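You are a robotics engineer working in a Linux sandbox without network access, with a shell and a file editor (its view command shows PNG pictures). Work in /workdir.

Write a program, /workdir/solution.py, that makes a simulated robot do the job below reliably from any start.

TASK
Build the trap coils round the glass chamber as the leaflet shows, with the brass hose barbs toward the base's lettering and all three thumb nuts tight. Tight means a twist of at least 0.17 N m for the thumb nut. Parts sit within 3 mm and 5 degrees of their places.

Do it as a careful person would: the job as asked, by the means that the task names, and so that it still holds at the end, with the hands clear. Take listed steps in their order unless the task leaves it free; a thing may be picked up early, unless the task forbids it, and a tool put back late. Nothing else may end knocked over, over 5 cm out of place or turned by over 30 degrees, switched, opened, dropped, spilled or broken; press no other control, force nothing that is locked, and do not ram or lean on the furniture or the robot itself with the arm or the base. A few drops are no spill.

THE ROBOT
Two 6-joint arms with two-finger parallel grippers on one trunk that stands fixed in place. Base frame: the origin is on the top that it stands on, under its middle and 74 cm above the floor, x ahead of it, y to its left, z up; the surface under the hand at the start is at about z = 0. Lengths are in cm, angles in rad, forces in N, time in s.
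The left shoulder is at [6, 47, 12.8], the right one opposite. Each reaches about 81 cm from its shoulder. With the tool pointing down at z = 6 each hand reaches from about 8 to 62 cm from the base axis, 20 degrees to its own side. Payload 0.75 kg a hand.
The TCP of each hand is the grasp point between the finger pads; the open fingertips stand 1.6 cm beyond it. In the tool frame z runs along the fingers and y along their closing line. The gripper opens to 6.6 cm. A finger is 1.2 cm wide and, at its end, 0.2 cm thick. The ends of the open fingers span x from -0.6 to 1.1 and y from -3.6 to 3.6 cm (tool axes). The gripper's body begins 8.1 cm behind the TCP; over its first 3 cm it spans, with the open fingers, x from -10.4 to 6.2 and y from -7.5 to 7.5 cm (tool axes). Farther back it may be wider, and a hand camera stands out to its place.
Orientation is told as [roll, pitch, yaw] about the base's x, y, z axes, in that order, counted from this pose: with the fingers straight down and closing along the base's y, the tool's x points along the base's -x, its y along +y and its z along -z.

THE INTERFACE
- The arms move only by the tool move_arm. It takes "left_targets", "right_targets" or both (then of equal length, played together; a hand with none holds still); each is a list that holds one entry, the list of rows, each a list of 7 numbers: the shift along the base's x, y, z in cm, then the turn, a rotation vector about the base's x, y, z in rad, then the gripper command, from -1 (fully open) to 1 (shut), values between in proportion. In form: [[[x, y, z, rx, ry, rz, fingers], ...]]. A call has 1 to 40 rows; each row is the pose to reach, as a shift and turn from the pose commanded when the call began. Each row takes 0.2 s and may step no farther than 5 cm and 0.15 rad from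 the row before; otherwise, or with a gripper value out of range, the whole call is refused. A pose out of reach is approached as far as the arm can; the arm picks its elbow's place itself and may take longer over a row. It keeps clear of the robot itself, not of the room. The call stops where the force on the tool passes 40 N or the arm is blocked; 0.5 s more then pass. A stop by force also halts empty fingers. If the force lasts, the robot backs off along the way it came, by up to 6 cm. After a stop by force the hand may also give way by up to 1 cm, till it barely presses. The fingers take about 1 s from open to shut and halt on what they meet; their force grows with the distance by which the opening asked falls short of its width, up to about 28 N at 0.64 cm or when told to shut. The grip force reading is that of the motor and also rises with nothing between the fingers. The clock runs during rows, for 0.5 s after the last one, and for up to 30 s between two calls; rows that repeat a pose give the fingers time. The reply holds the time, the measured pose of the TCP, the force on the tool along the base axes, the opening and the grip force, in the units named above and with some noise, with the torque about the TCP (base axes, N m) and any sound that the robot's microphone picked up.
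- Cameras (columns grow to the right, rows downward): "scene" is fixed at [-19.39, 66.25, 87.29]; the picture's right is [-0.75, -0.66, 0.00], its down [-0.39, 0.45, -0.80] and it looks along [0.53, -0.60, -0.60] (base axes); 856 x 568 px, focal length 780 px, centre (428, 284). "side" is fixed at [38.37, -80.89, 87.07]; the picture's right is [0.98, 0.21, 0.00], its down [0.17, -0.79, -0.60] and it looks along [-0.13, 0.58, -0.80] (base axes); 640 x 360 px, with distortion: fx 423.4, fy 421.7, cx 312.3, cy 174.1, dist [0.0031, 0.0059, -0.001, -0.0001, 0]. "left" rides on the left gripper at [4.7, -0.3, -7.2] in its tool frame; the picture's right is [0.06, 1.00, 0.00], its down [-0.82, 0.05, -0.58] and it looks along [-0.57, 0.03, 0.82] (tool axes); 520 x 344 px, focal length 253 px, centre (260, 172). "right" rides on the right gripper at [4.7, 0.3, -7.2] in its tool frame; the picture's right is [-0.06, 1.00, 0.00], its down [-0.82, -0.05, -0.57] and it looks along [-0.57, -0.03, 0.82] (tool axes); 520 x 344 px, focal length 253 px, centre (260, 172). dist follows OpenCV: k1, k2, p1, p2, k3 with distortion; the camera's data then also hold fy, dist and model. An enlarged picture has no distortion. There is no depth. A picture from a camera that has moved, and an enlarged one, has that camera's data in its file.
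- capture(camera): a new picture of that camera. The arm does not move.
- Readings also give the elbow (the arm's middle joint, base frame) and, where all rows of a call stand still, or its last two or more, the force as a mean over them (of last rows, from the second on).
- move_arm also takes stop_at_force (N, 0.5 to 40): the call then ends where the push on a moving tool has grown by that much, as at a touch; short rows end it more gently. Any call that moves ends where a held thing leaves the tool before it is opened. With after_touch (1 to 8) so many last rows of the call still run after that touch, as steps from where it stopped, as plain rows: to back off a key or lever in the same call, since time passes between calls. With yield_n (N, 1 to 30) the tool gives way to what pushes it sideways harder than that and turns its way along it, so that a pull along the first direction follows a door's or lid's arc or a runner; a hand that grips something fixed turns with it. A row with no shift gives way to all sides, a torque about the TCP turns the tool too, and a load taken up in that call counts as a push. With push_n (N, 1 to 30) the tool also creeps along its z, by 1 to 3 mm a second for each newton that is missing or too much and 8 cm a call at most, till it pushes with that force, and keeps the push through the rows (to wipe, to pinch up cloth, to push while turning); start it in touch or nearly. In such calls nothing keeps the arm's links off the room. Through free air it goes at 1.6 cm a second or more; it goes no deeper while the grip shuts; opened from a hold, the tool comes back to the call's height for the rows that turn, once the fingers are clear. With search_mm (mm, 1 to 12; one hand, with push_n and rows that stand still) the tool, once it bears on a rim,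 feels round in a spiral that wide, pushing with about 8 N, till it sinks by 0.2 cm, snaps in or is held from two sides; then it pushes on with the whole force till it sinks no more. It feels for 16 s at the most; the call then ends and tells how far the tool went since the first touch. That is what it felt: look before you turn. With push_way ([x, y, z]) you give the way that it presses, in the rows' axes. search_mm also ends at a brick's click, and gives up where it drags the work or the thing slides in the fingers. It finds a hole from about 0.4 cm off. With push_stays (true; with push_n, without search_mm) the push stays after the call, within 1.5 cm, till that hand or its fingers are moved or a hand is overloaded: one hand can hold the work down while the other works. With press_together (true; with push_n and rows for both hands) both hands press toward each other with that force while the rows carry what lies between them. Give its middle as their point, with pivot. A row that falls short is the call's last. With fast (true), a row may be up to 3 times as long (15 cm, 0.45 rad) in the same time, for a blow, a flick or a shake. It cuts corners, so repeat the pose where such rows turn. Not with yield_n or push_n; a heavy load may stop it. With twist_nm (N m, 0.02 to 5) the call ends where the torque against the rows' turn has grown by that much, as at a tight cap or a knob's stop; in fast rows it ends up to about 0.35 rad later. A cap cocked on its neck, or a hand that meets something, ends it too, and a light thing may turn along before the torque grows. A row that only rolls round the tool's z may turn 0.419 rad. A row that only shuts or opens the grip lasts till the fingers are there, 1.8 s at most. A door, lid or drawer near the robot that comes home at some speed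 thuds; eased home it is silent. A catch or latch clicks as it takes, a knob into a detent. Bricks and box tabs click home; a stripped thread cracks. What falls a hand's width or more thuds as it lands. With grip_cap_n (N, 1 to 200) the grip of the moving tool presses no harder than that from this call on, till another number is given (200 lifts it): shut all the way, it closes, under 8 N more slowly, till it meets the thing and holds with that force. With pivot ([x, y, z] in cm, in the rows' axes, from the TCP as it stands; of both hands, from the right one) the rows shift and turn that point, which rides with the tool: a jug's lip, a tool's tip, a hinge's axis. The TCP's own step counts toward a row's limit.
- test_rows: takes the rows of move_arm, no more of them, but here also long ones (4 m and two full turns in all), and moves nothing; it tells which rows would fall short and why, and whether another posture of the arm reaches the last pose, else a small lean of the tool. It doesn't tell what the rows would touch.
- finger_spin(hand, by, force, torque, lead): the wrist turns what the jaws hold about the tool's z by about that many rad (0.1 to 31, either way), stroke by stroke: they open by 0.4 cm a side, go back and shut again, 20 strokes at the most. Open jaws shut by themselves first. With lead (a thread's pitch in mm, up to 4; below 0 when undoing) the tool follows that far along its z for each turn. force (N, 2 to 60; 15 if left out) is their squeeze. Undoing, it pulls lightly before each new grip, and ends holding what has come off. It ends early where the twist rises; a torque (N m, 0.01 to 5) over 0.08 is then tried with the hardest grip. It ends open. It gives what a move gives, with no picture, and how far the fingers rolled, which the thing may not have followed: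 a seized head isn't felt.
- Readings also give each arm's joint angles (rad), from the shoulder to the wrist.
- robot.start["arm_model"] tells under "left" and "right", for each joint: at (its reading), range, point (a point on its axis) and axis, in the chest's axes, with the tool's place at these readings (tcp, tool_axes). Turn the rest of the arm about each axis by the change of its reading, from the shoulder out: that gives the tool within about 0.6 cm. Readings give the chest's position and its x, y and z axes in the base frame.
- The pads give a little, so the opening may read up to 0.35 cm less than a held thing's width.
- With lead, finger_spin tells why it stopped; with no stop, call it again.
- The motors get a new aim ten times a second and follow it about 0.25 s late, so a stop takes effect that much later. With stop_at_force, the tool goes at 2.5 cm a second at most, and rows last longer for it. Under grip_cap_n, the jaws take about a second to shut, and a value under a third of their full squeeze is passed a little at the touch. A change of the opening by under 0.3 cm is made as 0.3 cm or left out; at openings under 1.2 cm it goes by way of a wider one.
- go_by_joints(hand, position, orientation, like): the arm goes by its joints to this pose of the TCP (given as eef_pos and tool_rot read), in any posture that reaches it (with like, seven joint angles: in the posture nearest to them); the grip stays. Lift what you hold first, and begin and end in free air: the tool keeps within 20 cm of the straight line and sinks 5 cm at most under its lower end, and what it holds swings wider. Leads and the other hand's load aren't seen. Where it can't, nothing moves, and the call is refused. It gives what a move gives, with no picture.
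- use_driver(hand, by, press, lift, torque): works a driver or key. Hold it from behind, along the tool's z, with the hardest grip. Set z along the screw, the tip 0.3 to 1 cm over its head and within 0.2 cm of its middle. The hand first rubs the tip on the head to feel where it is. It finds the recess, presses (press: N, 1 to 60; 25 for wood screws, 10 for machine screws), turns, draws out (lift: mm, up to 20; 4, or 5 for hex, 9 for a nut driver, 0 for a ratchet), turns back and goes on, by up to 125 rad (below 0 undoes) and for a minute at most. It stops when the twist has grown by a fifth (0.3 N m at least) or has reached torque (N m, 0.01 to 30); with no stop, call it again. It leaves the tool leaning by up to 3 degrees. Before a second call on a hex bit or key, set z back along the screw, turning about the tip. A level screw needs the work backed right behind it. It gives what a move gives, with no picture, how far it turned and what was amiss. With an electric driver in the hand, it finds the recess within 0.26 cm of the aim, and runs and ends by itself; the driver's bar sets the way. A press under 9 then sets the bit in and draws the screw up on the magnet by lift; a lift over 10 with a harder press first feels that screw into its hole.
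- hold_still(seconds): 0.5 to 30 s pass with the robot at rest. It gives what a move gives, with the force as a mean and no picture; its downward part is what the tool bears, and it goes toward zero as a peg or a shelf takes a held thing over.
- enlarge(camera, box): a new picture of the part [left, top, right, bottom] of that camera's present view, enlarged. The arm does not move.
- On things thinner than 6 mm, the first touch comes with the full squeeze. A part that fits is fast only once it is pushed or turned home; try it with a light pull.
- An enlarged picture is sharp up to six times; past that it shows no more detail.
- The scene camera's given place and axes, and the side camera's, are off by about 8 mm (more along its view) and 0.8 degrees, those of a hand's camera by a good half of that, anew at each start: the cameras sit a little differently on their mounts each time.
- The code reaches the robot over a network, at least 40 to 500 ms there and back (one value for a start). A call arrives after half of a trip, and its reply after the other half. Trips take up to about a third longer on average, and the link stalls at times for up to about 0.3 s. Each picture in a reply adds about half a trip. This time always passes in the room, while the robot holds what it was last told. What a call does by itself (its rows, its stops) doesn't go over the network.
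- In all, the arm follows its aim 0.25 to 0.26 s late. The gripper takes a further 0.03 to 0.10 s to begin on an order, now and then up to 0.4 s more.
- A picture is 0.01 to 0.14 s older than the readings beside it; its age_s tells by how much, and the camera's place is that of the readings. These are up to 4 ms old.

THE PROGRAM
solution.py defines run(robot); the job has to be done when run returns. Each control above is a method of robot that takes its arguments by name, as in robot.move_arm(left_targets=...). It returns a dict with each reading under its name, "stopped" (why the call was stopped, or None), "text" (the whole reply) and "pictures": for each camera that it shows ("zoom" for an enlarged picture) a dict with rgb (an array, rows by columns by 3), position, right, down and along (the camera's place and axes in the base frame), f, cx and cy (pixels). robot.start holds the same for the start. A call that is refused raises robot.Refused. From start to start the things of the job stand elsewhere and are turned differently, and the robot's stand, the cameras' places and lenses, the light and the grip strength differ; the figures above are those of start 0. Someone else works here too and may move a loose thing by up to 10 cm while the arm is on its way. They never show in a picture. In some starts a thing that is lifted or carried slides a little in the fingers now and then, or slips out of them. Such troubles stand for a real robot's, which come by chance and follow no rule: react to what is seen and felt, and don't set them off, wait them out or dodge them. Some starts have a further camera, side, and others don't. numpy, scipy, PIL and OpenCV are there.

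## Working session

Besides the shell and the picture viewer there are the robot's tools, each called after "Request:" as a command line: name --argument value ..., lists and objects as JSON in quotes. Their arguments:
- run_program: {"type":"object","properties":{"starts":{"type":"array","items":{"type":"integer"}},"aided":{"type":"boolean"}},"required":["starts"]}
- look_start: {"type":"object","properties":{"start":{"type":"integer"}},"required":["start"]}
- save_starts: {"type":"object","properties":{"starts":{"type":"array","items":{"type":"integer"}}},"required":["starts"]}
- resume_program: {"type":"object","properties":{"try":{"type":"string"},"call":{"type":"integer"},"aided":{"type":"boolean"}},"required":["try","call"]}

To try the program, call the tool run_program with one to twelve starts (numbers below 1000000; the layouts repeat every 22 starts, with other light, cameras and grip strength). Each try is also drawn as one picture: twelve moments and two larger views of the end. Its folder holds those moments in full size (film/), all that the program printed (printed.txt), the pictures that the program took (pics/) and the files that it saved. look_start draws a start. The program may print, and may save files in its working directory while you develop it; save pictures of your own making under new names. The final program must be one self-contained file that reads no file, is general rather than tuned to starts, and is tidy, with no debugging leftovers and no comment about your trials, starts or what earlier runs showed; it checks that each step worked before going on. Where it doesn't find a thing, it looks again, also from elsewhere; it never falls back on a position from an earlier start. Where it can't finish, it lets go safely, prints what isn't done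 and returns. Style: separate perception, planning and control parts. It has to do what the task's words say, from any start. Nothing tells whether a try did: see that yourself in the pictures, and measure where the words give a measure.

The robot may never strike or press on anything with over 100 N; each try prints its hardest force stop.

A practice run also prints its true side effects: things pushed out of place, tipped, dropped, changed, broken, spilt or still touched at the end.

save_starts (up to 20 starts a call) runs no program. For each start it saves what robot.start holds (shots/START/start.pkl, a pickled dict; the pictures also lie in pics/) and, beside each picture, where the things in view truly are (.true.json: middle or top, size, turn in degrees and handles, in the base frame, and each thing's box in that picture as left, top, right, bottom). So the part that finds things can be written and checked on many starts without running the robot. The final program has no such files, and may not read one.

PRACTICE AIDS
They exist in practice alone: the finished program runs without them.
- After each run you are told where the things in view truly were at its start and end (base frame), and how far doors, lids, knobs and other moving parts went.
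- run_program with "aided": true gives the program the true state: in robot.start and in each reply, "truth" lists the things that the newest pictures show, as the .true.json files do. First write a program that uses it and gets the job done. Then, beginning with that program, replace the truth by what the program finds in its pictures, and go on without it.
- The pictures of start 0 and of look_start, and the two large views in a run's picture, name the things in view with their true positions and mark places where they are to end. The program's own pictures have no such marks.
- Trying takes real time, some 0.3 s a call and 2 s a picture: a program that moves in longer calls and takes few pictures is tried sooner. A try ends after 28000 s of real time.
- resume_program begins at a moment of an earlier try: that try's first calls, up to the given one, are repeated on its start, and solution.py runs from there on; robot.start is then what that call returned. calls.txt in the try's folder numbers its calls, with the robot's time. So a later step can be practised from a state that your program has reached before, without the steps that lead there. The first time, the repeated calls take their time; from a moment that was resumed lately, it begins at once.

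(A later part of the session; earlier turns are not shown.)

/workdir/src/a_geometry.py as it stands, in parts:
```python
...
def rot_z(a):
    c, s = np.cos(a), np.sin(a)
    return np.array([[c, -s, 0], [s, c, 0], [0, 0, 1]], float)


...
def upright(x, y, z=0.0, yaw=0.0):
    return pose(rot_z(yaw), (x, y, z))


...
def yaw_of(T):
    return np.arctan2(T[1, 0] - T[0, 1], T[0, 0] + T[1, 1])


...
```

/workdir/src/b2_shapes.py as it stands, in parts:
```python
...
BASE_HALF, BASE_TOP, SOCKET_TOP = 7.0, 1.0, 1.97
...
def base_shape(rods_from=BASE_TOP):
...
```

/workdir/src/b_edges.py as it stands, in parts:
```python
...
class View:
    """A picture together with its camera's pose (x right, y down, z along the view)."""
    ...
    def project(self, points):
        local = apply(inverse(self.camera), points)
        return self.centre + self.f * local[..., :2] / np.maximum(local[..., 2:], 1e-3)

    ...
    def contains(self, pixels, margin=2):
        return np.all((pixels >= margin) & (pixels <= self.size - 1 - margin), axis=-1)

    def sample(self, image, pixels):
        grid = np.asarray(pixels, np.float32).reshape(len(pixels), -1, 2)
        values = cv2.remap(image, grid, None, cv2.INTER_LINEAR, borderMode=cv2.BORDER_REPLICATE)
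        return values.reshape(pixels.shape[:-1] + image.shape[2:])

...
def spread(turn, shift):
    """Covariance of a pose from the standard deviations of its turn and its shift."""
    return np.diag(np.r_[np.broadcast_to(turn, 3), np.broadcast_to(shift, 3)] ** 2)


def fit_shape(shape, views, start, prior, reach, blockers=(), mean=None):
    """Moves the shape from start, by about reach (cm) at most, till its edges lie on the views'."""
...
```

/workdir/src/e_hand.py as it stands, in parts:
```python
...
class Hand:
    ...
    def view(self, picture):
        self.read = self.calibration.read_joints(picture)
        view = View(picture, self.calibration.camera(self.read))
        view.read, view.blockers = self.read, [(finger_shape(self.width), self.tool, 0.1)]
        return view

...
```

```bash
cd /workdir; cat src/e_hand.py; cat dev/x.py; cat dev/lib.py
```

```text
# ======================================================================================
# CONTROL
# ======================================================================================
class Stopped(Exception):
    """A move ended early, on a force or a blocked arm."""


class Lag:
    """Learns, with a Kalman filter, by how much the soft joints trail their aim.

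    The state holds the error of the commanded pose as the program reckons it (turn in tool axes,
    shift), each joint's friction, four terms for the arm's weight and a slow drift of each joint.
    """

    FRICTION = np.array([4.6, 10.5, 7.6, 3.1, 4.2, 3.8]) * 1e-3
    WEIGHT = np.array([-13.5, -11.8, -10.6, -2.9]) * 1e-3
    SCATTER = spread(0.001, 0.05)

    def __init__(self, arm):
        self.arm = arm
        self.state = np.r_[np.zeros(6), self.FRICTION, self.WEIGHT, np.zeros(6)]
        self.covariance = np.diag(np.r_[np.zeros(6), 0.3 * self.FRICTION, 0.3 * self.WEIGHT, np.zeros(6)] ** 2)
        self.doubt_command(0.012, 0.4)

    def doubt_command(self, turn, shift):
        self.covariance[:6], self.covariance[:, :6] = 0, 0
        self.covariance[:6, :6] = spread(turn, shift)

    def doubt_load(self):
        self.covariance[16:, 16:] += np.diag(np.array([0, 3, 3, 1, 1, 0]) ** 2 * 1e-6)

    @staticmethod
    def terms(q, way):
        weight = np.zeros((6, 4))
        weight[[1, 1, 2, 4], range(4)] = np.sin([q[1], q[1] + q[2], q[1] + q[2], q[1] + q[2] + q[4]])
        return np.hstack([np.diag(way), weight, np.eye(6)])

    def lead(self, q, way=np.zeros(6)):
        """What to add to the aim so that joints that turn this way (+1, 0, -1) arrive at q."""
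        return self.terms(q, way) @ self.state[6:]

    def learn(self, aim, before, after, way):
        """Takes in one move through free air; returns the correction of the commanded pose."""
        self.state[16:] *= 0.93
        self.covariance[16:] *= 0.93
        self.covariance[:, 16:] *= 0.93
        self.covariance[16:, 16:] += np.eye(6) * 0.0007 ** 2
        by_pose = np.linalg.inv(self.arm.slopes(after))
        by_pose[:, :3] = by_pose[:, :3] @ self.arm.tool(after)[:3, :3]
        H = np.hstack([-by_pose, self.terms(after, way)])
        surprise = aim - after - H @ self.state
        telling = (np.abs(way) == 1) & (((after - before) * way > 7e-4) | (surprise * way > 0))
        if telling.any():
            noise = (by_pose @ self.SCATTER @ by_pose.T + np.eye(6) * 0.002 ** 2)[np.ix_(telling, telling)]
            H, surprise = H[telling], surprise[telling]
            weight = np.linalg.inv(H @ self.covariance @ H.T + noise)
            gain = self.covariance @ H.T @ weight / max(1.0, surprise @ weight @ surprise / 14)
            self.state = self.state + gain @ surprise
            self.covariance = self.covariance - gain @ H @ self.covariance
        correction, self.state[:6] = self.state[:6].copy(), 0
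        return correction


class Hand:
    """Moves one arm in the kit's frame and works its gripper and its camera."""

    FULL_OPENING = 6.6

    def __init__(self, robot, side, stand):
        self.robot, self.side = robot, side
        self.nominal = Arm(robot.start, side)
        self.calibration = Calibration(self.nominal, robot.start, stand)
        self.lag, self.fingers = Lag(self.nominal), -1.0
        self.resume(robot.start)

    # ---- readings
    def take(self, reply):
        self.reply = reply
        self.read = self.nominal.joints(self.nominal.read_pose(reply), strict=False)
        self.width = float(reply[self.side + "_gripper_width"])

    def resume(self, reply):
        """Takes a reply after which the commanded pose is known only roughly."""
        self.take(reply)
        self.command = self.nominal.tool(self.read + self.lag.lead(self.read))
        self.lag.doubt_command(0.012, 0.4)

    @property
    def arm(self):
        return self.nominal.standing(self.calibration.stand)

    @property
    def q(self):
        return self.read + self.calibration.offsets

    @property
    def tool(self):
        return self.arm.tool(self.q)

    def view(self, picture):
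        self.read = self.calibration.read_joints(picture)
        view = View(picture, self.calibration.camera(self.read))
        view.read, view.blockers = self.read, [(finger_shape(self.width), self.tool, 0.1)]
        return view

    def look(self):
        return self.view(self.robot.capture(camera=self.side)["pictures"][self.side])

    def look_closer(self, whole, points, most=5.0):
        """An enlarged view that just holds these points."""
        box = framing(whole, points, most)
        return self.view(self.robot.enlarge(camera=self.side, box=box)["pictures"]["zoom"])

    # ---- moves
    def send(self, poses, **options):
        """Commands these poses of the tool (in the robot's frame), in as many calls as that takes."""
        poses = within_row_limits(self.command, poses)
        for first in range(0, len(poses), 40):
            rows = [[float(v) for v in np.r_[T[:3, 3] - self.command[:3, 3],
                                             log_rot(T[:3, :3] @ self.command[:3, :3].T), self.fingers]]
                    for T in poses[first:first + 40]]
            self.take(self.robot.move_arm(**{self.side + "_targets": [rows]}, **options))
            self.command = poses[first + len(rows) - 1]
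            if self.reply["stopped"]:
                self.command = self.nominal.tool(self.read)
                self.lag.doubt_command(0.01, 0.4)
                raise Stopped(self.reply["stopped"])

    def drive(self, reads, ways, free):
        """Takes the joints through these readings against their friction, then lets them rest."""
        before = self.read
        aims = [read + self.lag.lead(read, way) for read, way in zip(reads, ways)]
        self.send([self.nominal.tool(aim) for aim in aims + [aims[-1], reads[-1] + self.lag.lead(reads[-1])]])
        LOG.append(dict(goal=reads[-1], before=before, after=self.read, way=ways[-1], n=len(reads), free=free, aim=aims[-1]))
        if free:
            correction = self.lag.learn(aims[-1], before, self.read, ways[-1])
            self.command = shifted(self.command @ pose(exp_rot(correction[:3])), correction[3:])

    def follow(self, path, speed=14.0, free=True):
        """Runs along joint waypoints, easing in and out; speed is in cm/s."""
        path = np.array([self.q] + list(path))
        tools = [self.arm.tool(q) for q in path]
        steps = [difference(a, b) for a, b in zip(tools, tools[1:])]
        rows = np.cumsum([0] + [max(np.linalg.norm(s[3:]) / (0.2 * speed), np.linalg.norm(s[:3]) / 0.12, 1e-6)
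                                for s in steps])
        ramp = [0.12, 0.3, 0.6] if rows[-1] > 2.1 else [0.3] if rows[-1] > 0.7 else []
        marks = np.cumsum(ramp + [1.0] * max(int(np.ceil(rows[-1] - 2 * sum(ramp))), 1) + ramp[::-1])
        qs = np.array([np.interp(marks * rows[-1] / marks[-1], rows, column) for column in path.T]).T
        ways = [np.zeros(6)]
        for move in np.diff(np.vstack([self.q, qs]), axis=0):
            ways.append(np.clip(ways[-1] + move / 0.003, -1, 1))
        self.drive(qs - self.calibration.offsets, [np.trunc(way) for way in ways[1:]], free)

    def straight(self, T, speed=8.0, free=True):
        self.follow([self.arm.joints(step, strict=False) for step in between(self.tool, T, 8)], speed, free)

    def miss(self, T, focus, tolerance):
        """The tool's turn and the focus point's shift still to go to T, in units of the tolerance."""
        now = self.tool
        return np.r_[log_rot(T[:3, :3] @ now[:3, :3].T), apply(T, focus) - apply(now, focus)] / tolerance

    def nudge(self, T, focus, tolerance, free=True):
        """One small step toward T, made with as few joints as will do."""
        slopes = self.arm.slopes(self.q)
        slopes[3:] += np.cross(slopes[:3].T, self.tool[:3, :3] @ focus).T
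        step = fewest_joints(slopes / tolerance[:, None], self.miss(T, focus, tolerance))
        if np.abs(step).max() > 0.06:
            return self.straight(T, 4.0, free)
        count = int(np.ceil(np.abs(step).max() / 0.008))
        self.drive([self.read + step * (k + 1) / count for k in range(count)], [np.sign(step)] * count, free)

    def settle(self, T, focus, tolerance, tries=14):
        """Nudges the tool till it is at T; focus is the point that matters, in the tool's frame."""
        for attempt in range(tries + 1):
            miss = self.miss(T, focus, tolerance)
            if max(np.hypot(*miss[:2]), abs(miss[2]), np.hypot(*miss[3:5]), abs(miss[5])) < 1 + attempt / 20:
                TRACE.append(attempt)
                return True
            if attempt < tries:
                self.nudge(T, focus, tolerance)
        TRACE.append(99)
        return False

    def open_to(self, width):
        self.fingers = float(np.clip(1 - 2 * width / self.FULL_OPENING, -1, 1))
        self.send([self.command] * 3)
        self.lag.doubt_load()

    def shut(self, force):
        self.fingers = 1.0
        self.send([self.command] * 6, grip_cap_n=force)
        self.lag.doubt_load()


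def limits(tilt, yaw, aside, height):
    """A tolerance for settling: degrees of tilt and of yaw, cm sideways and in height."""
    return np.array([tilt * DEG, tilt * DEG, yaw * DEG, aside, aside, height])


def within_row_limits(start, poses):
    rows = []
    for T in poses:
        step = difference(start, T)
        rows += between(start, T, int(max(np.linalg.norm(step[:3]) / 0.14, np.linalg.norm(step[3:]) / 4.5)) + 1)
        start = T
    return rows


def fewest_joints(slopes, error):
    """A joint step that removes the error, moving as few joints as it can: each adds scatter."""
    best, lowest = None, np.inf
    scatter = np.sum((slopes * 0.0012) ** 2, axis=0) + 0.03
    for chosen in itertools.product((False, True), repeat=6):
        chosen = np.array(chosen)
        if chosen.any():
            step = np.zeros(6)
            step[chosen] = np.linalg.lstsq(slopes[:, chosen], error, rcond=1e-3)[0]
            cost = np.sum((slopes @ step - error) ** 2) + 0.4 * scatter[chosen].sum()
            if cost < lowest:
                best, lowest = step, cost
    return best


def framing(view, points, most):
    """A box of the view's own proportions round these points, enlarged by most at the most."""
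    pixels = np.clip(view.project(points) + 0.5, 0, view.size)
    low, high = pixels.min(axis=0), pixels.max(axis=0)
    half = view.size / 2 * np.clip(np.max((high - low) / view.size), 1 / most, 1)
    middle = np.clip((low + high) / 2, half, view.size - half)
    return [float(v) for v in np.r_[middle - half, middle + half]]


TRACE, LOG = [], []
exec(open('/workdir/dev/geo.py').read())
out=open('out.txt','w'); P=lambda *a:print(*a,file=out,flush=True)
def tp(p,yaw,pitch=0,roll=0): return pose(rot_z(yaw)@rot_y(pitch)@rot_x(roll)@DOWNWARD,p)
B=base_shape()
def go(h,T,speed=14):
    q=h.arm.joints(T); assert q is not None,T
    h.follow([h.q+(q-h.q)*s for s in np.linspace(0,1,12)[1:]],speed)
def linepath(h,T):
    A=h.tool; arm=h.arm; w=log_rot(T[:3,:3]@A[:3,:3].T)
    return [arm.joints(pose(exp_rot(w*s)@A[:3,:3],A[:3,3]+s*(T[:3,3]-A[:3,3])),strict=False) for s in np.linspace(0,1,12)[1:]]
def line(h,T,speed=8,free=True): h.straight(T,speed,free)
def aim_at(h,X,yaw,pitch,dist,roll=0,off=(-.36,0,.93)):
    T=tp((0,0,0),yaw,pitch,roll); return shifted(T,np.array(X)-apply(T,h.calibration.mount[:3,3]+unit(off)*dist))
def fingers(h,grow=.12): return (finger_shape(h.width),h.tool,grow)
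def grip(h,w,n=6):
    h.open_to(w)
def calibrate(h):
    cal=h.calibration
    for yaw,pitch,dist,roll in ((0,0,33,0),(0.7,0,27,0),(1.5,-.2,30,0),(2.4,.1,27,0),(1.5,.25,26,0),(.3,0.1,26,.25),(-.7,0,27,0),(-1.5,0,28,0),(-.4,-.3,28,0),(0,.2,24,0)):
        go(h,aim_at(h,(0,0,3),yaw,pitch,dist,roll))
        w=h.look(); z=h.look_closer(w,B.points); D=cal.doubt(h.read); sd=np.sqrt(np.diag(D))
        reach=min(4.5,3*sd[3:].max()+.2); I=np.eye(4); bl=[fingers(h)]
        f=max([fit_shape(B,[w,z],T,D*4,min(1,reach),bl,mean=I) for _,T in slide_shape(B,w,I,reach,bl)],key=lambda f:f.support)
        d=difference(I,f.T); cal.add(h.read,inverse(z.camera)@f.T,f.covariance*4)
    P('cal',round(f.support,2),int(f.count),'pred err',d[:3]/DEG,d[3:],'off',cal.offsets/DEG,cal.values[9:12],cal.values[12:15]/DEG,cal.values[15:],round(time.process_time(),1))
SH=dict(plate=ring_shape(1.0,True),coil=ring_shape(1.8,False),spacer=spacer_shape(),nut=nut_shape(),glass=glass_shape())
HT=dict(plate=1,coil=1.8,spacer=3.6,nut=1.3,glass=7)
N=[0]
def save(v,items,bl=()):
    N[0]+=1; cv2.imwrite(f'd{N[0]:03d}.png',draw(v,items,bl))
def corners(kind,T):
    p=SH[kind].edges(np.array([0,0,50.]))[0]; c=p.mean(0); return apply(T,c+(p-c)*1.25)
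def locate(h,kind,T,reach):
    w=h.look(); bl=[fingers(h)]; S=SH[kind]; ring=kind in('plate','coil')
    pr=spread([.004,.004,.08 if ring else .001],[1,1,.04])
    c=slide_shape(S,w,T,reach,bl); c=[upright(*t[:2,3]+(w.camera[:2,3]-t[:2,3])*(0-t[2,3])/(w.camera[2,3]-t[2,3]),0,yaw_of(t)) for _,t in c]
    f=max([fit_shape(S,[w],t,pr,.5,bl) for t in c],key=lambda f:f.support)
    z=h.look_closer(w,corners(kind,f.T),2.5 if kind=='nut' else 4)
    f=fit_shape(S,[w,z],f.T,pr,.25,bl,mean=upright(*f.T[:2,3],0,yaw_of(f.T))); save(z,[(S,f.T)],bl)
    P(' locate',kind,round(f.support,2),f.T[:3,3],'moved',f.T[:2,3]-T[:2,3],round(yaw_of(f.T)/DEG,1))
    return upright(*f.T[:2,3],0,yaw_of(f.T))
def inhand(h,kind,G,reach=.5,extra=()):
    w=h.look(); S=SH[kind]; ring=kind in('plate','coil'); T=h.tool@G; bl=[fingers(h),*extra]
    z=h.look_closer(w,corners(kind,T),2 if kind=='nut' else 3)
    pr=spread([.06,.06,.06 if ring else .001],[.3,.3,.3])
    f=max([fit_shape(S,[w,z],T@upright(0,0,0,a*DEG),pr,reach,bl) for a in((0,-4,4,-8,8) if ring else (0,))],key=lambda f:f.support); save(z,[(S,f.T)],bl); d=difference(T,f.T)
    P(' inhand',kind,round(f.support,2),int(f.count),'d',d[:3]/DEG,d[3:],'sd',f.spread[:3]/DEG,f.spread[3:],'inTool',(inverse(h.tool)@f.T)[:3,3],'w',h.width)
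    return inverse(h.tool)@f.T,w
def sight(h,w,bl):
    cal=h.calibration; D=cal.doubt(h.read); f=fit_shape(B,[w],np.eye(4),D*9,.4,bl); d=difference(np.eye(4),f.T); save(w,[(B,f.T)],bl)
    P(' sight',round(f.support,2),int(f.count),d[:3]/DEG,d[3:],'tip',apply(f.T,(0,0,ROD_TOP))-[0,0,ROD_TOP]); return f.T
def err(h,G,T):
    d=difference(T,h.tool@G); return f'{d[:3]/DEG} {d[3:]} F{h.reply["right_contact_force"]}'
def ringgrip(az,flip,pitch=0,tipz=.2):
    # tool in the part frame
    yaw=az+(np.pi/2 if flip else -np.pi/2); T=tp((0,0,0),yaw,pitch)
    return shifted(T,3.15*heading(az)+[0,0,tipz]-apply(T,(.15,0,1.6)))
def cylgrip(yaw,pitch,tipz,x=.15):
    T=tp((0,0,0),yaw,pitch); return shifted(T,np.array([0,0,tipz+.6])-apply(T,(x,0,1.0)))
def pulled(h,T):
    while h.arm.joints(T) is None: T=shifted(T,.5*unit((apply(h.arm.stand,h.arm.shoulder)-T[:3,3])*[1,1,0]))
    return T
def over(h,T,z=19):
    a=h.tool
    if a[2,3]<z-1: line(h,pulled(h,shifted(a,(0,0,z-a[2,3]))),12)
    go(h,pulled(h,shifted(T,(0,0,max(0,z-T[2,3])))))
    if T[2,3]<z: line(h,T,12)
def pick(h,*a):
    for i in range(3):
        try: return pick1(h,*a)
        except Stopped as e: P(e,h.tool[:3,3],h.width)
def pick1(h,kind,T,Gt,opening,cap=200):
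    grip(h,opening,1)
    over(h,shifted(T@Gt,(0,0,7))); T2=locate(h,kind,T,1.8 if kind in('plate','coil') else 1.4)
    if kind not in('plate','coil'): T2=upright(*T2[:2,3],0,yaw_of(T))
    T=T2; g=T@Gt; up=HT[kind]-(g@[0,0,1.6,1])[2]+.8
    line(h,shifted(g,(0,0,up))); TRACE.clear(); h.settle(shifted(g,(0,0,up)),np.zeros(3),limits(1,1,.1,.3))
    line(h,shifted(g,(0,0,.15)),4); e=err(h,inverse(Gt),T); h.settle(g,np.array([0,0,1.]),limits(.7,1,.08,.08))
    P(' at grasp',e,'->',err(h,inverse(Gt),T),TRACE)
    G=inverse(h.tool)@T
    h.shut(cap); P(' shut',h.width,h.reply['right_finger_force'],err(h,G,T))
    line(h,shifted(h.tool,(0,0,4)),5); G,_=inhand(h,kind,G)
    return G
def place(h,kind,G,T,entry,opening,stack=(),enter=.8):
    hov=shifted(T,(0,0,entry+.35-T[2,3])); ring=kind in('plate','coil')
    over(h,shifted(hov@inverse(G),(0,0,1)),max(19,(hov@inverse(G))[2,3]+2) if kind!='glass' else 22)
    G,w=inhand(h,kind,G,.25); sight(h,w,[fingers(h),(SH[kind],h.tool@G,.1),*stack])
    if not ring:
        R=rot_between((h.tool@G)[:3,2],UP)@(h.tool@G)[:3,:3]; T=pose(R,T[:3,3]); hov=pose(R,hov[:3,3])
    TRACE.clear(); ok=h.settle(hov@inverse(G),G[:3,3],limits(.6,.4 if ring else 3,.05,.15)); P(' hover',ok,TRACE,err(h,G,hov))
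    mid=shifted(hov,(0,0,-.35-enter))
    h.nudge(mid@inverse(G),G[:3,3],limits(3,1,.06,.1),False); P(' entered',err(h,G,mid))
    if kind=='nut' or (h.tool@G)[2,3]-mid[2,3]>.5: return G
    if mid[2,3]>T[2,3]+.1:
        line(h,T@inverse(G),4,False); P(' down',err(h,G,T))
    inhand(h,kind,G,.25)
    grip(h,opening,4); line(h,shifted(h.tool,(0,0,4)),4)
    return G

def roll(h,by,step=.35,**o):
    n=int(np.ceil(abs(by)/step)); c=h.command
    rows=[[0,0,0,*map(float,c[:3,2]*by*(k+1)/n),h.fingers] for k in range(n)]; rows+=rows[-1:]*2
    h.take(h.robot.move_arm(right_targets=[rows],**o)); st=h.reply['stopped']
    h.command=h.nominal.tool(h.read) if st else c@upright(0,0,0,by)
    if st: h.lag.doubt_command(.01,.4)
    return st
def nutsee(h,T):
    w=h.look(); z=h.look_closer(w,corners('nut',T),2); S=SH['nut']
    f=max([fit_shape(S,[w,z],shifted(T,(0,0,dz)),spread([.01,.01,.001],[.05,.05,.5]),.3,w.blockers) for dz in(0,-.3,.3)],key=lambda f:f.support); save(z,[(S,f.T)],w.blockers)
    return f
def tz(h): return round(float(np.array(h.reply['right_moment'])@h.nominal.tool(h.read)[:3,2]),3)
def lag5(h): return round((h.nominal.joints(h.command,strict=False)[5]-h.read[5])*1e3,1)
class Fake:
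    def __init__(s,robot,start): s._r=robot; s.start=start
    def __getattr__(s,k): return getattr(s._r,k)
def restore(robot,run,start=0):
    S=pickle.load(open(f'/workdir/runs/{run}/state.pkl','rb')); h=Hand(Fake(robot,pickle.load(open(f'/workdir/shots/{start}/start.pkl','rb'))),'right',upright(-35,18))
    h.calibration.values=S['values']; h.lag.state=S['state']; h.lag.covariance=S['cov']; h.resume(robot.start); return h
def truenut(h,X):
    r=h.robot.capture(camera='right'); t=[t for t in r['truth'] if t['name']=='thumb nut' and np.hypot(t['centre'][0]-X[0],t['centre'][1]-X[1])<1.5] if isinstance(r['truth'],list) else r['truth']
    return t[0]['yaw'] if t else None
import glob, pickle, sys, time
for _f in sorted(glob.glob('/workdir/src/[a-z]_*.py')+glob.glob('/workdir/src/[a-z][0-9]_*.py'),key=lambda f:(f.split('/')[-1][0],f.split('/')[-1][1].replace('_','0'))):
    exec(compile(open(_f).read(),_f,'exec'))
np.set_printoptions(precision=2,suppress=True,linewidth=170)
```

```bash
cd /workdir; cat dev/geo.py; cat solution.py; cat mont.py; ls runs shots shots/3 shots/3/pics; cat shots/3/pics/000_scene.true.json | head -c 5000
```

```text
exec(open('/workdir/dev/lib.py').read())
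def draw(view,items,blockers=(),scale=1,col=(255,0,255)):
    im=cv2.resize(view.rgb,None,fx=scale,fy=scale,interpolation=cv2.INTER_CUBIC)
    for shape,T in items:
        o=Outline(shape,T,view,blockers)
        for p in o.pixels:
            q=(p+.5)*scale-.5
            cv2.circle(im,(int(round(q[0]*16)),int(round(q[1]*16))),14,col,-1,cv2.LINE_AA,4)
    return im[...,::-1].copy()
def mont(ims,cols,out):
    H=max(i.shape[0] for i in ims); W=max(i.shape[1] for i in ims)
    rows=-(-len(ims)//cols); M=np.zeros((rows*H,cols*W,3),np.uint8)
    for k,im in enumerate(ims): M[k//cols*H:k//cols*H+im.shape[0],k%cols*W:k%cols*W+im.shape[1]]=im
    cv2.imwrite(out,M)
def bundle(make,par,free,obs,iters=6,reach=4,priors=None,width=1.2):
    """obs: list of [views, T, blockers]; refines the free parameters and all poses"""
    for it in range(iters):
        sh=make(par); shp=[make({**par,k:par[k]+1e-3}) for k in free]
        n=len(free); S=np.eye(n)*1e-1; b=np.zeros(n); keep=[]; tot=[]
        for ob in obs:
            views,T,bl=ob; A=np.eye(6)*1e-2;B=np.zeros((6,n));C=np.zeros((n,n));ra=np.zeros(6);rc=np.zeros(n)
            for v in views:
                o=Outline(sh,T,v,bl)
                if not len(o.points): continue
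                o.search(reach); mv,J=o.linearise(T); g,w=o.match(mv,width if it>1 else width*2)
                eye=apply(inverse(T),v.camera[:3,3])
                G=np.stack([np.sum((s.edges(eye)[0][o.index]-o.points)/1e-3*J[:,3:],1) for s in shp],1)
                A+=(J*w[:,None]).T@J;B+=(J*w[:,None]).T@G;C+=(G*w[:,None]).T@G;ra+=J.T@(w*g);rc+=G.T@(w*g); tot.append(np.sqrt((w*g*g).sum()/max(w.sum(),1e-9)))
            Ai=np.linalg.inv(A); S+=C-B.T@Ai@B; b+=rc-B.T@Ai@ra; keep.append((Ai,B,ra))
        d=np.linalg.solve(S,b)
        for k,x in zip(free,d): par[k]+=x
        for ob,(Ai,B,ra) in zip(obs,keep): ob[1]=nudged(ob[1],Ai@(ra-B@d))
    sd=np.sqrt(np.diag(np.linalg.inv(S)))*.5
    print('rms',np.mean(tot).round(3),' '.join(f'{k}={par[k]:.3f}({s:.3f})' for k,s in zip(free,sd)))
    return par
exec(open('/workdir/dev/x.py').read())
def run(robot):
    h=restore(robot,'015_start0'); X=(32.2,-23.2); h.shut(200); P(h.width,h.reply['right_finger_force'],h.read)
    roll(h,2.2); P('start',round(h.read[5]/DEG),truenut(h,X),tz(h))
    for i in range(46):
        roll(h,.1); t=h.reply['text'].split('chest axes')[1][60:].replace('\n',' | '); P(round(h.read[5]/DEG),truenut(h,X),tz(h),h.width,h.reply['right_contact_force'],t[:80])
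        if h.read[5]>2.9: break
    h.open_to(4); P(truenut(h,X))
import sys, cv2, numpy as np
# usage: mont.py out cols scale files...
out, cols, sc = sys.argv[1], int(sys.argv[2]), float(sys.argv[3])
ims=[]
for f in sys.argv[4:]:
    im=cv2.imread(f); im=cv2.resize(im,None,fx=sc,fy=sc,interpolation=cv2.INTER_AREA if sc<1 else cv2.INTER_CUBIC)
    cv2.putText(im,f.split('/')[-1][:-4],(4,14),0,0.5,(0,0,255),1); ims.append(im)
H=max(i.shape[0] for i in ims); W=max(i.shape[1] for i in ims)
rows=-(-len(ims)//cols); M=np.zeros((rows*H,cols*W,3),np.uint8)
for k,im in enumerate(ims): M[k//cols*H:k//cols*H+im.shape[0],k%cols*W:k%cols*W+im.shape[1]]=im
cv2.imwrite(out,M)
runs:
002_start0
003_start0
004_start0
005_start0
005_start1
005_start2
006_start0
007_start0
008_start0
009_start0
010_start0
011_start0
012_start0
013_start0
014_start0
015_start0
016_start0

shots:
0
1
10
11
12
13
14
15
16
17
18
19
2
3
4
5
6
7
8
9

shots/3:
pics
start.pkl

shots/3/pics:
000_left.json
000_left.png
000_left.true.json
000_right.json
000_right.png
000_right.true.json
000_scene.json
000_scene.png
000_scene.true.json
000_side.json
000_side.png
000_side.true.json
{"time_s": 0.0, "things": [{"name": "cooling plate", "centre": [12.9, -13.3, 0.5], "size": [10.7, 12.0, 1.0], "yaw": -53.0, "tilt": 0, "foot_top_z": [0.0, 1.0], "box": [442, 364, 519, 423]}, {"name": "magnet coil", "centre": [42.3, -4.6, 0.9], "size": [10.7, 10.2, 1.8], "yaw": -104.0, "tilt": 0, "foot_top_z": [0.0, 1.8], "box": [276, 329, 339, 386]}, {"name": "cooling plate", "centre": [24.6, -37.3, 0.5], "size": [10.7, 12.0, 1.0], "yaw": -80.0, "tilt": 0, "foot_top_z": [0.0, 1.0], "box": [458, 257, 523, 301]}, {"name": "magnet coil", "centre": [45.0, -35.1, 0.9], "size": [10.7, 10.2, 1.8], "yaw": -94.0, "tilt": 0, "foot_top_z": [0.0, 1.8],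 "box": [367, 223, 423, 266]}, {"name": "glass trap chamber", "centre": [49.0, -51.0, 3.5], "size": [2.5, 2.5, 7.0], "yaw": 60.0, "tilt": 0, "foot_top_z": [0.0, 7.0], "box": [411, 160, 423, 194]}, {"name": "spacer", "centre": [29.2, 3.4, 1.8], "size": [1.4, 1.4, 3.6], "yaw": 13.0, "tilt": 0, "foot_top_z": [0.0, 3.6], "box": [326, 407, 337, 428]}, {"name": "spacer", "centre": [52.2, 6.1, 1.8], "size": [1.4, 1.4, 3.6], "yaw": -154.0, "tilt": 0, "foot_top_z": [0.0, 3.6], "box": [199, 354, 213, 375]}, {"name": "spacer", "centre": [37.2, 16.8, 1.8], "size": [1.4, 1.4, 3.6], "yaw": -121.0, "tilt": 0, "foot_top_z": [0.0, 3.6], "box": [224, 447, 238, 469]}, {"name": "thumb nut", "centre": [45.1, -26.3, 0.7], "size": [2.5, 2.5, 1.3], "yaw": -87.0, "tilt": 0, "foot_top_z": [0.0, 1.3], "box": [354, 260, 368, 272]}, {"name": "thumb nut", "centre": [34.8, -48.3, 0.7], "size": [2.5, 2.5, 1.3], "yaw": 163.0, "tilt": 0, "foot_top_z": [0.0, 1.3], "box": [464, 213, 477, 225]}, {"name": "thumb nut", "centre": [22.6, -48.5, 0.7], "size": [2.5, 2.5, 1.3], "yaw": -170.0, "tilt": 0, "foot_top_z": [0.0, 1.3], "box": [521, 236, 535, 248]}, {"name": "narrow shield tube", "centre": [45.8, 50.3, 4.5], "size": [4.3, 4.3, 9.0], "yaw": -90.0, "tilt": 0, "foot_top_z": [0.0, 9.0]}, {"name": "heater sleeve", "centre": [35.8, 47.8, 2.9], "size": [2.9, 2.9, 5.8], "yaw": -90.0, "tilt": 0, "foot_top_z": [0.0, 5.8]}, {"name": "wide shield lid", "centre": [28.8, 57.3, 0.8], "size": [5.5, 5.5, 1.6], "yaw": -90.0, "tilt": 0, "foot_top_z": [0.0, 1.6]}, {"name": "leaflet", "centre": [62.2, 35.3, 13.3], "size": [42.0, 19.3, 26.5], "yaw": -90.0, "tilt": 0, "foot_top_z": [0.0, 26.5], "box": [0, 245, 154, 529]}, {"name": "swab tube", "centre": [31.3, -66.0, 4.9], "size": [2.4, 2.4, 9.8], "yaw": -90.0, "tilt": 0, "foot_top_z":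 [0.0, 9.8], "box": [523, 138, 539, 184]}]}
```

View /workdir/start0/pics/000_scene.png

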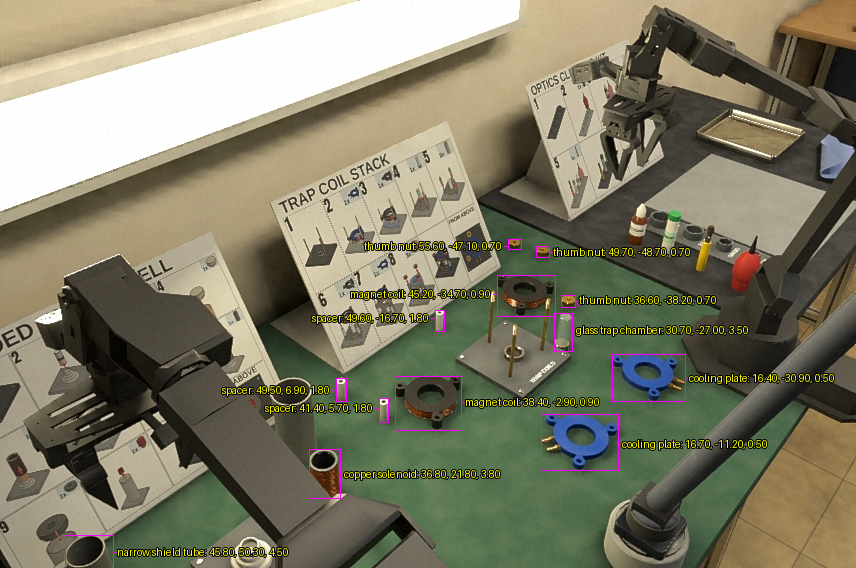

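```bash
cd /workdir; python3 mont.py /tmp/m.png 3 0.9 shots/{1,2,3}/pics/000_right.png shots/{1,2,3}/pics/000_left.png; cat > /tmp/t.py <<'E'
exec(open('/workdir/dev/lib.py').read())
import json
S=pickle.load(open('/workdir/shots/0/start.pkl','rb'))
a=Arm(S,'right'); print(a.upper,a.fore,a.hand,a.low/DEG,a.high/DEG, list(S['pictures']))
for s in range(20):
    S=pickle.load(open(f'/workdir/shots/{s}/start.pkl','rb'))
    th={}
    for f in glob.glob(f'/workdir/shots/{s}/pics/*.true.json'):
        for t in json.load(open(f))['things']: th[(t['name'],tuple(t['centre']))]=t
    o=[]
    for (n,c),t in th.items():
        if n in('cooling plate','magnet coil','glass trap chamber','spacer','thumb nut'):
            d=np.hypot(c[0]-6,c[1]+47)
            if d>58 or d<20: o.append(f'{n[:5]}({c[0]:.0f},{c[1]:.0f})={d:.0f}')
    print(s,list(S['pictures']),S['pictures']['scene']['position'],sum(n in('cooling plate','magnet coil','glass trap chamber','spacer','thumb nut') for n,c in th),*o)
E
python3 /tmp/t.py
```

```text
30.58431787697741 30.00053666186657 19.97269385936709 [-175.    -92.74   -9.25 -175.   -105.04 -175.  ] [175.    81.26 166.75 175.   125.96 175.  ] ['scene', 'right', 'left', 'side']
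0 ['scene', 'right', 'left', 'side'] [-19.39  66.25  87.29] 11 cooli(16,-31)=19 space(41,6)=63 space(50,7)=69
1 ['scene', 'right', 'left', 'side'] [-24.76  45.34 104.74] 11 glass(19,-46)=13
2 ['scene', 'right', 'left', 'side'] [-35.71  51.2   91.41] 11 magne(43,-1)=59 space(40,8)=65 space(49,11)=72 thumb(24,-44)=19
3 ['scene', 'right', 'left', 'side'] [-17.14  53.03  99.72] 11 space(52,6)=70 space(37,17)=71 thumb(23,-48)=17
4 ['scene', 'right', 'left', 'side'] [-24.03  58.44  81.83] 11 space(30,8)=60 thumb(20,-48)=14
5 ['scene', 'right', 'left', 'side'] [-17.37  47.2  102.09] 11 cooli(23,-43)=18
6 ['scene', 'right', 'left', 'side'] [-2.58 73.37 91.5 ] 11 magne(41,0)=59 space(37,10)=64 space(46,10)=69 thumb(20,-48)=14
7 ['scene', 'right', 'left', 'side'] [-19.21  46.62 108.34] 11 magne(42,3)=62
8 ['scene', 'right', 'left', 'side'] [-3.83 58.26 98.72] 11 space(28,7)=59 space(49,12)=73
9 ['scene', 'right', 'left', 'side'] [-19.22  68.26  81.55] 11 magne(44,3)=63 cooli(18,-32)=19
10 ['scene', 'right', 'left', 'side'] [-11.98  63.41  85.5 ] 11 space(58,7)=75 space(44,9)=68 space(36,6)=61
11 ['scene', 'right', 'left', 'side'] [ -4.8   51.61 105.44] 11 cooli(17,-32)=18
12 ['scene', 'right', 'left', 'side'] [-17.87  73.83 125.91] 11 magne(43,-2)=59 space(18,11)=59 space(38,16)=71 thumb(21,-45)=15
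13 ['scene', 'right', 'left', 'side'] [-23.05  67.09  75.31] 11 magne(44,6)=66 cooli(22,-54)=17 space(35,4)=59 thumb(23,-44)=17
14 ['scene', 'right', 'left', 'side'] [-11.59  72.27  80.59] 11 magne(42,-2)=58 space(34,9)=62 space(27,14)=64 thumb(23,-50)=17 thumb(20,-45)=14
15 ['scene', 'right', 'left', 'side'] [-24.56  63.94  91.32] 11 magne(36,3)=58 space(19,11)=60 space(53,1)=68
16 ['scene', 'right', 'left', 'side'] [-17.34  64.9   78.23] 11 space(59,10)=78 space(30,11)=63 thumb(10,-32)=16
17 ['scene', 'right', 'left', 'side'] [-21.61  55.55  92.81] 11 thumb(17,-37)=15
18 ['scene', 'right', 'left', 'side'] [-17.54  64.9   93.28] 11 magne(45,2)=63 space(30,6)=58 space(35,8)=63 thumb(19,-38)=16
19 ['scene', 'right', 'left', 'side'] [ -6.34  52.19 112.14] 11 magne(46,-3)=59 glass(22,-52)=17 space(31,14)=66
```

View /tmp/m.png

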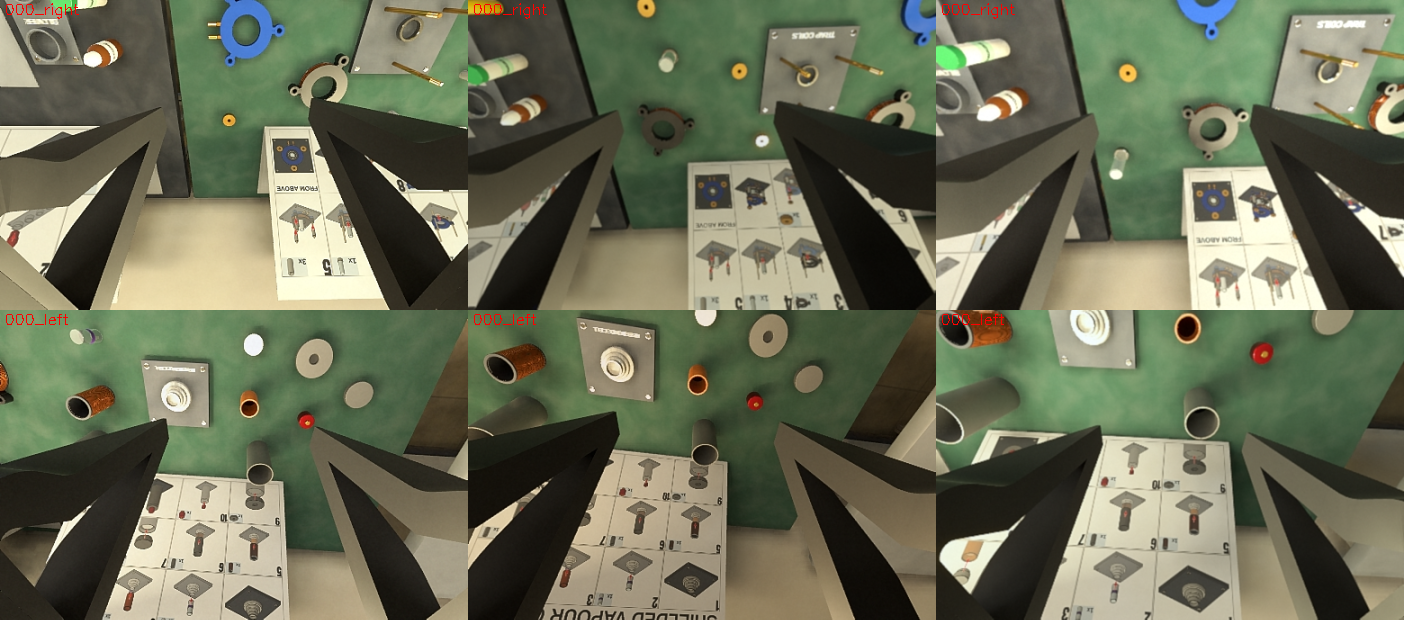

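```bash
cd /workdir; cat > src/d_table.py <<'E'
# ======================================================================================
# PERCEPTION: the mat and what stands on it
# ======================================================================================
class Tints:
    """A view's colours, counted from the colour that the green mat has in it."""

    def __init__(self, view):
        logs = np.log(cv2.GaussianBlur(view.rgb.astype(np.float32), (0, 0), 0.7) + 6)
        chroma = logs[..., ::2] - logs[..., 1:2]                    # red and blue against green
        green = np.all(chroma < -0.12, axis=2)
        usual = np.median(chroma[green], axis=0) if green.any() else np.float32([-0.25, -0.33])
        bright = logs[..., 1] - (np.median(logs[..., 1][green]) if green.any() else 4.5)
        self.colour = np.dstack([chroma - usual, bright]).astype(np.float32)
        greenness = np.min(chroma / usual, axis=2)
        self.mat = ((greenness > 0.5) & (bright < 0.8)).astype(np.float32)


def level_grid(low, high, cell):
    """Points (rows along x, columns along y) on the table's top."""
    xs, ys = (np.arange(a, b, cell) for a, b in zip(low, high))
    return np.dstack([*np.meshgrid(xs, ys, indexing="ij"), np.zeros((len(xs), len(ys)))])


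def peaks(score, apart, keep):
    """Indices of the highest local maxima, the best first."""
    found = np.argwhere(score >= cv2.dilate(score, np.ones((2 * apart + 1,) * 2, np.uint8)))
    chosen = []
    for index in found[np.argsort(-score[tuple(found.T)], kind="stable")]:
        if all(np.abs(index - other).max() > apart for other in chosen):
            chosen.append(index)
            if len(chosen) == keep:
                break
    return [tuple(index) for index in chosen]


def square_places(view, keep=4):
    """Poses at which a square of the base's size lies on the mat, in a view told in the robot's frame."""
    cell = 0.5
    grid = level_grid((0, -75), (85, 75), cell) + BASE_TOP / 2 * UP
    pixels = view.project(grid)
    seen = (1 - 2 * view.sample(Tints(view).mat, pixels)) * view.contains(pixels)
    offsets = level_grid((-13, -13), (13.1, 13.1), cell)
    yaws, scores = np.arange(0, 90, 6) * DEG, []
    for yaw in yaws:
        out = np.abs(offsets @ rot_z(yaw)).max(axis=2) - BASE_HALF
        inside, border = (out < -0.3) & (out > -3), (out > 0.7) & (out < 2.2)
        scores.append(cv2.filter2D(seen, -1, inside / inside.sum() - border / border.sum(), borderType=cv2.BORDER_CONSTANT))
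    scores = np.array(scores)
    return [upright(*grid[index][:2], 0, yaws[scores[:, index[0], index[1]].argmax()])
            for index in peaks(scores.max(axis=0), 10, keep)]


def fit_base(views, places):
    """The best fit of the base at any of these places, whichever of its sides is the lettered one."""
    prior = spread([0.02, 0.02, 0.1], [1.0, 1.0, 1.0])
    return max((fit_shape(BASE, views, T @ upright(0, 0, 0, k * 90 * DEG), prior, 0.9) for T in places for k in range(4)),
               key=lambda fit: fit.support * min(fit.count / 150, 1))
E
cat >> src/b2_shapes.py <<'E'
BASE = base_shape()


E
cat > /tmp/t.py <<'E'
exec(open('/workdir/dev/geo.py').read())
for s in range(20):
    S=pickle.load(open(f'/workdir/shots/{s}/start.pkl','rb')); o=[]
    for cam in('scene','side','right'):
        t=time.time(); v=View(S['pictures'][cam]); pl=square_places(v)
        fs=[fit_base([v],[p]) for p in pl]; f=max(fs,key=lambda f:f.support*min(f.count/150,1))
        o.append(f"{f.T[:3,3]} {yaw_of(f.T)/DEG:5.1f} {np.array([g.support for g in fs])} {int(f.count)}")
    print(s,*o,sep=' | ')
print(time.time()-t)
E
python3 /tmp/t.py
```

```text
0 | [ 33.91 -16.43  -1.63]  -0.4 [0.81 0.3  0.3  0.15] 299 | [ 34.24 -17.3    0.09]   0.2 [0.74 0.32 0.29 0.26] 305 | [ 35.44 -22.13  -1.3 ]  -1.5 [0.76 0.29 0.25 0.2 ] 305
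1 | [ 33.41 -21.2    2.14]  -0.5 [0.83 0.36 0.21 0.33] 296 | [ 32.11 -16.02  -0.59]  -1.0 [0.62 0.27 0.38 0.17] 297 | [ 35.49 -20.25  -0.81]  -7.0 [0.62 0.32 0.27 0.19] 211
2 | [ 34.83 -19.05   0.37]   0.1 [0.82 0.21 0.36 0.2 ] 297 | [ 33.12 -19.33  -0.55]  -0.7 [0.62 0.25 0.16 0.33] 299 | [ 36.3  -20.11  -0.8 ]  -1.7 [0.72 0.39 0.26 0.17] 302
3 | [ 35.93 -17.86  -1.14]  -0.1 [0.8  0.3  0.25 0.19] 299 | [ 9.8  44.49  0.1 ] 179.6 [0.2  0.25 0.31 0.25] 297 | [ 38.11 -19.54  -1.04]  -2.9 [0.46 0.31 0.22 0.21] 272
4 | [ 34.68 -18.55  -0.22]  -0.2 [0.75 0.31 0.29 0.19] 297 | [ 32.69 -17.87  -0.27] -88.4 [0.41 0.24 0.21 0.19] 303 | [ 34.34 -18.73  -0.65]   0.3 [0.75 0.34 0.16 0.29] 304
5 | [ 34.93 -20.45  -0.41]  -0.2 [0.82 0.33 0.21 0.35] 301 | [ 34.47 -19.4   -1.25]  -0.0 [0.78 0.32 0.25 0.12] 305 | [ 35.51 -17.87  -0.65]  89.9 [0.65 0.32 0.18 0.17] 157
6 | [ 36.   -17.22   0.99]   0.5 [0.86 0.21 0.3  0.26] 298 | [ 33.61 -20.06   0.86]  -3.4 [0.35 0.22 0.17 0.2 ] 300 | [ 33.85 -18.9   -0.52]   4.7 [0.28 0.72 0.31 0.22] 130
7 | [ 36.66 -19.88   0.75]   0.5 [0.82 0.37 0.17 0.23] 298 | [ 36.85 -18.69  -0.43]   0.3 [0.25 0.16 0.18 0.57] 298 | [ 36.96 -17.92  -0.34]  88.9 [0.65 0.31 0.2  0.23] 167
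8 | [ 33.55 -17.55  -1.64]   0.6 [0.81 0.26 0.3  0.12] 299 | [ 34.44 -19.32  -0.34]  -0.2 [0.74 0.24 0.17 0.17] 304 | [ 35.06 -20.92  -1.8 ]  -0.4 [0.66 0.41 0.3  0.19] 297
9 | [ 33.92 -19.29   1.17]  -0.3 [0.81 0.31 0.22 0.19] 300 | [ 35.   -18.19  -0.49]   0.2 [0.82 0.21 0.36 0.32] 300 | [ 35.87 -18.57  -0.44]  -0.7 [0.7  0.35 0.17 0.35] 302
10 | [ 33.7  -18.55   0.38]  -0.3 [0.84 0.28 0.32 0.22] 299 | [38.18 37.25  0.56] 177.2 [0.28 0.23 0.21 0.23] 302 | [ 37.58 -15.45  -1.03] 178.8 [0.42 0.33 0.21 0.17] 169
11 | [ 35.33 -18.05   1.35]  -0.2 [0.81 0.32 0.24 0.2 ] 297 | [ 32.8  -16.4   -0.48]   0.5 [0.6  0.27 0.18 0.38] 299 | [ 35.11 -17.77   0.65]  -4.4 [0.87 0.26 0.17 0.14] 124
12 | [ 35.3  -17.78  -1.14]  -0.2 [0.78 0.15 0.32 0.2 ] 299 | [ 35.57 -17.62  -1.19]  -0.2 [0.72 0.3  0.28 0.35] 306 | [ 34.16 -18.13   0.14]   0.5 [0.69 0.39 0.12 0.3 ] 301
13 | [ 35.55 -18.6   -1.24]   0.3 [0.82 0.32 0.21 0.16] 298 | [ 34.83 -18.02  -0.23]   0.5 [0.79 0.32 0.29 0.27] 299 | [ 33.13 -16.05   0.01]   4.2 [0.72 0.38 0.29 0.1 ] 302
14 | [ 34.27 -20.21   0.73]  -0.3 [0.8  0.23 0.28 0.16] 298 | [ 34.76 -16.3   -0.28]  -0.2 [0.29 0.37 0.26 0.23] 297 | [ 64.22 -27.13  -1.05] 175.8 [0.17 0.23 0.12 0.26] 302
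15 | [ 32.86 -18.19  -1.33]  -1.0 [0.77 0.32 0.28 0.09] 299 | [ 35.01 -17.8    0.07]   0.1 [0.23 0.74 0.24 0.18] 304 | [ 37.12 -18.04  -0.8 ]  86.0 [0.46 0.27 0.27 0.14] 148
16 | [ 34.38 -18.36   0.54]   0.3 [0.79 0.31 0.21 0.23] 300 | [ 35.37 -18.91   0.21]  -0.0 [0.77 0.27 0.24 0.29] 297 | [ 34.07 -19.85  -0.67]  -1.9 [0.82 0.46 0.32 0.22] 302
17 | [ 33.19 -17.9   -0.66]  -0.3 [0.84 0.34 0.27 0.18] 297 | [ 34.71 -18.89  -0.13]  -0.3 [0.72 0.32 0.3  0.19] 304 | [ 60.33 -32.92  -0.87] -88.1 [0.34 0.41 0.28 0.13] 302
18 | [ 35.05 -18.13  -0.8 ]   0.0 [0.82 0.31 0.23 0.09] 301 | [ 59.1  -34.97  -0.17]   0.2 [0.22 0.3  0.31 0.28] 300 | [ 34.07 -18.51   0.24]  92.8 [0.61 0.27 0.29 0.13] 139
19 | [ 35.19 -18.64   1.22]  -0.5 [0.77 0.24 0.33 0.27] 300 | [ 58.22 -32.07   0.59] 178.8 [0.22 0.16 0.34 0.33] 303 | [ 35.15 -20.38  -0.94]  89.9 [0.57 0.41 0.26 0.25] 185
0.2744927406311035
```

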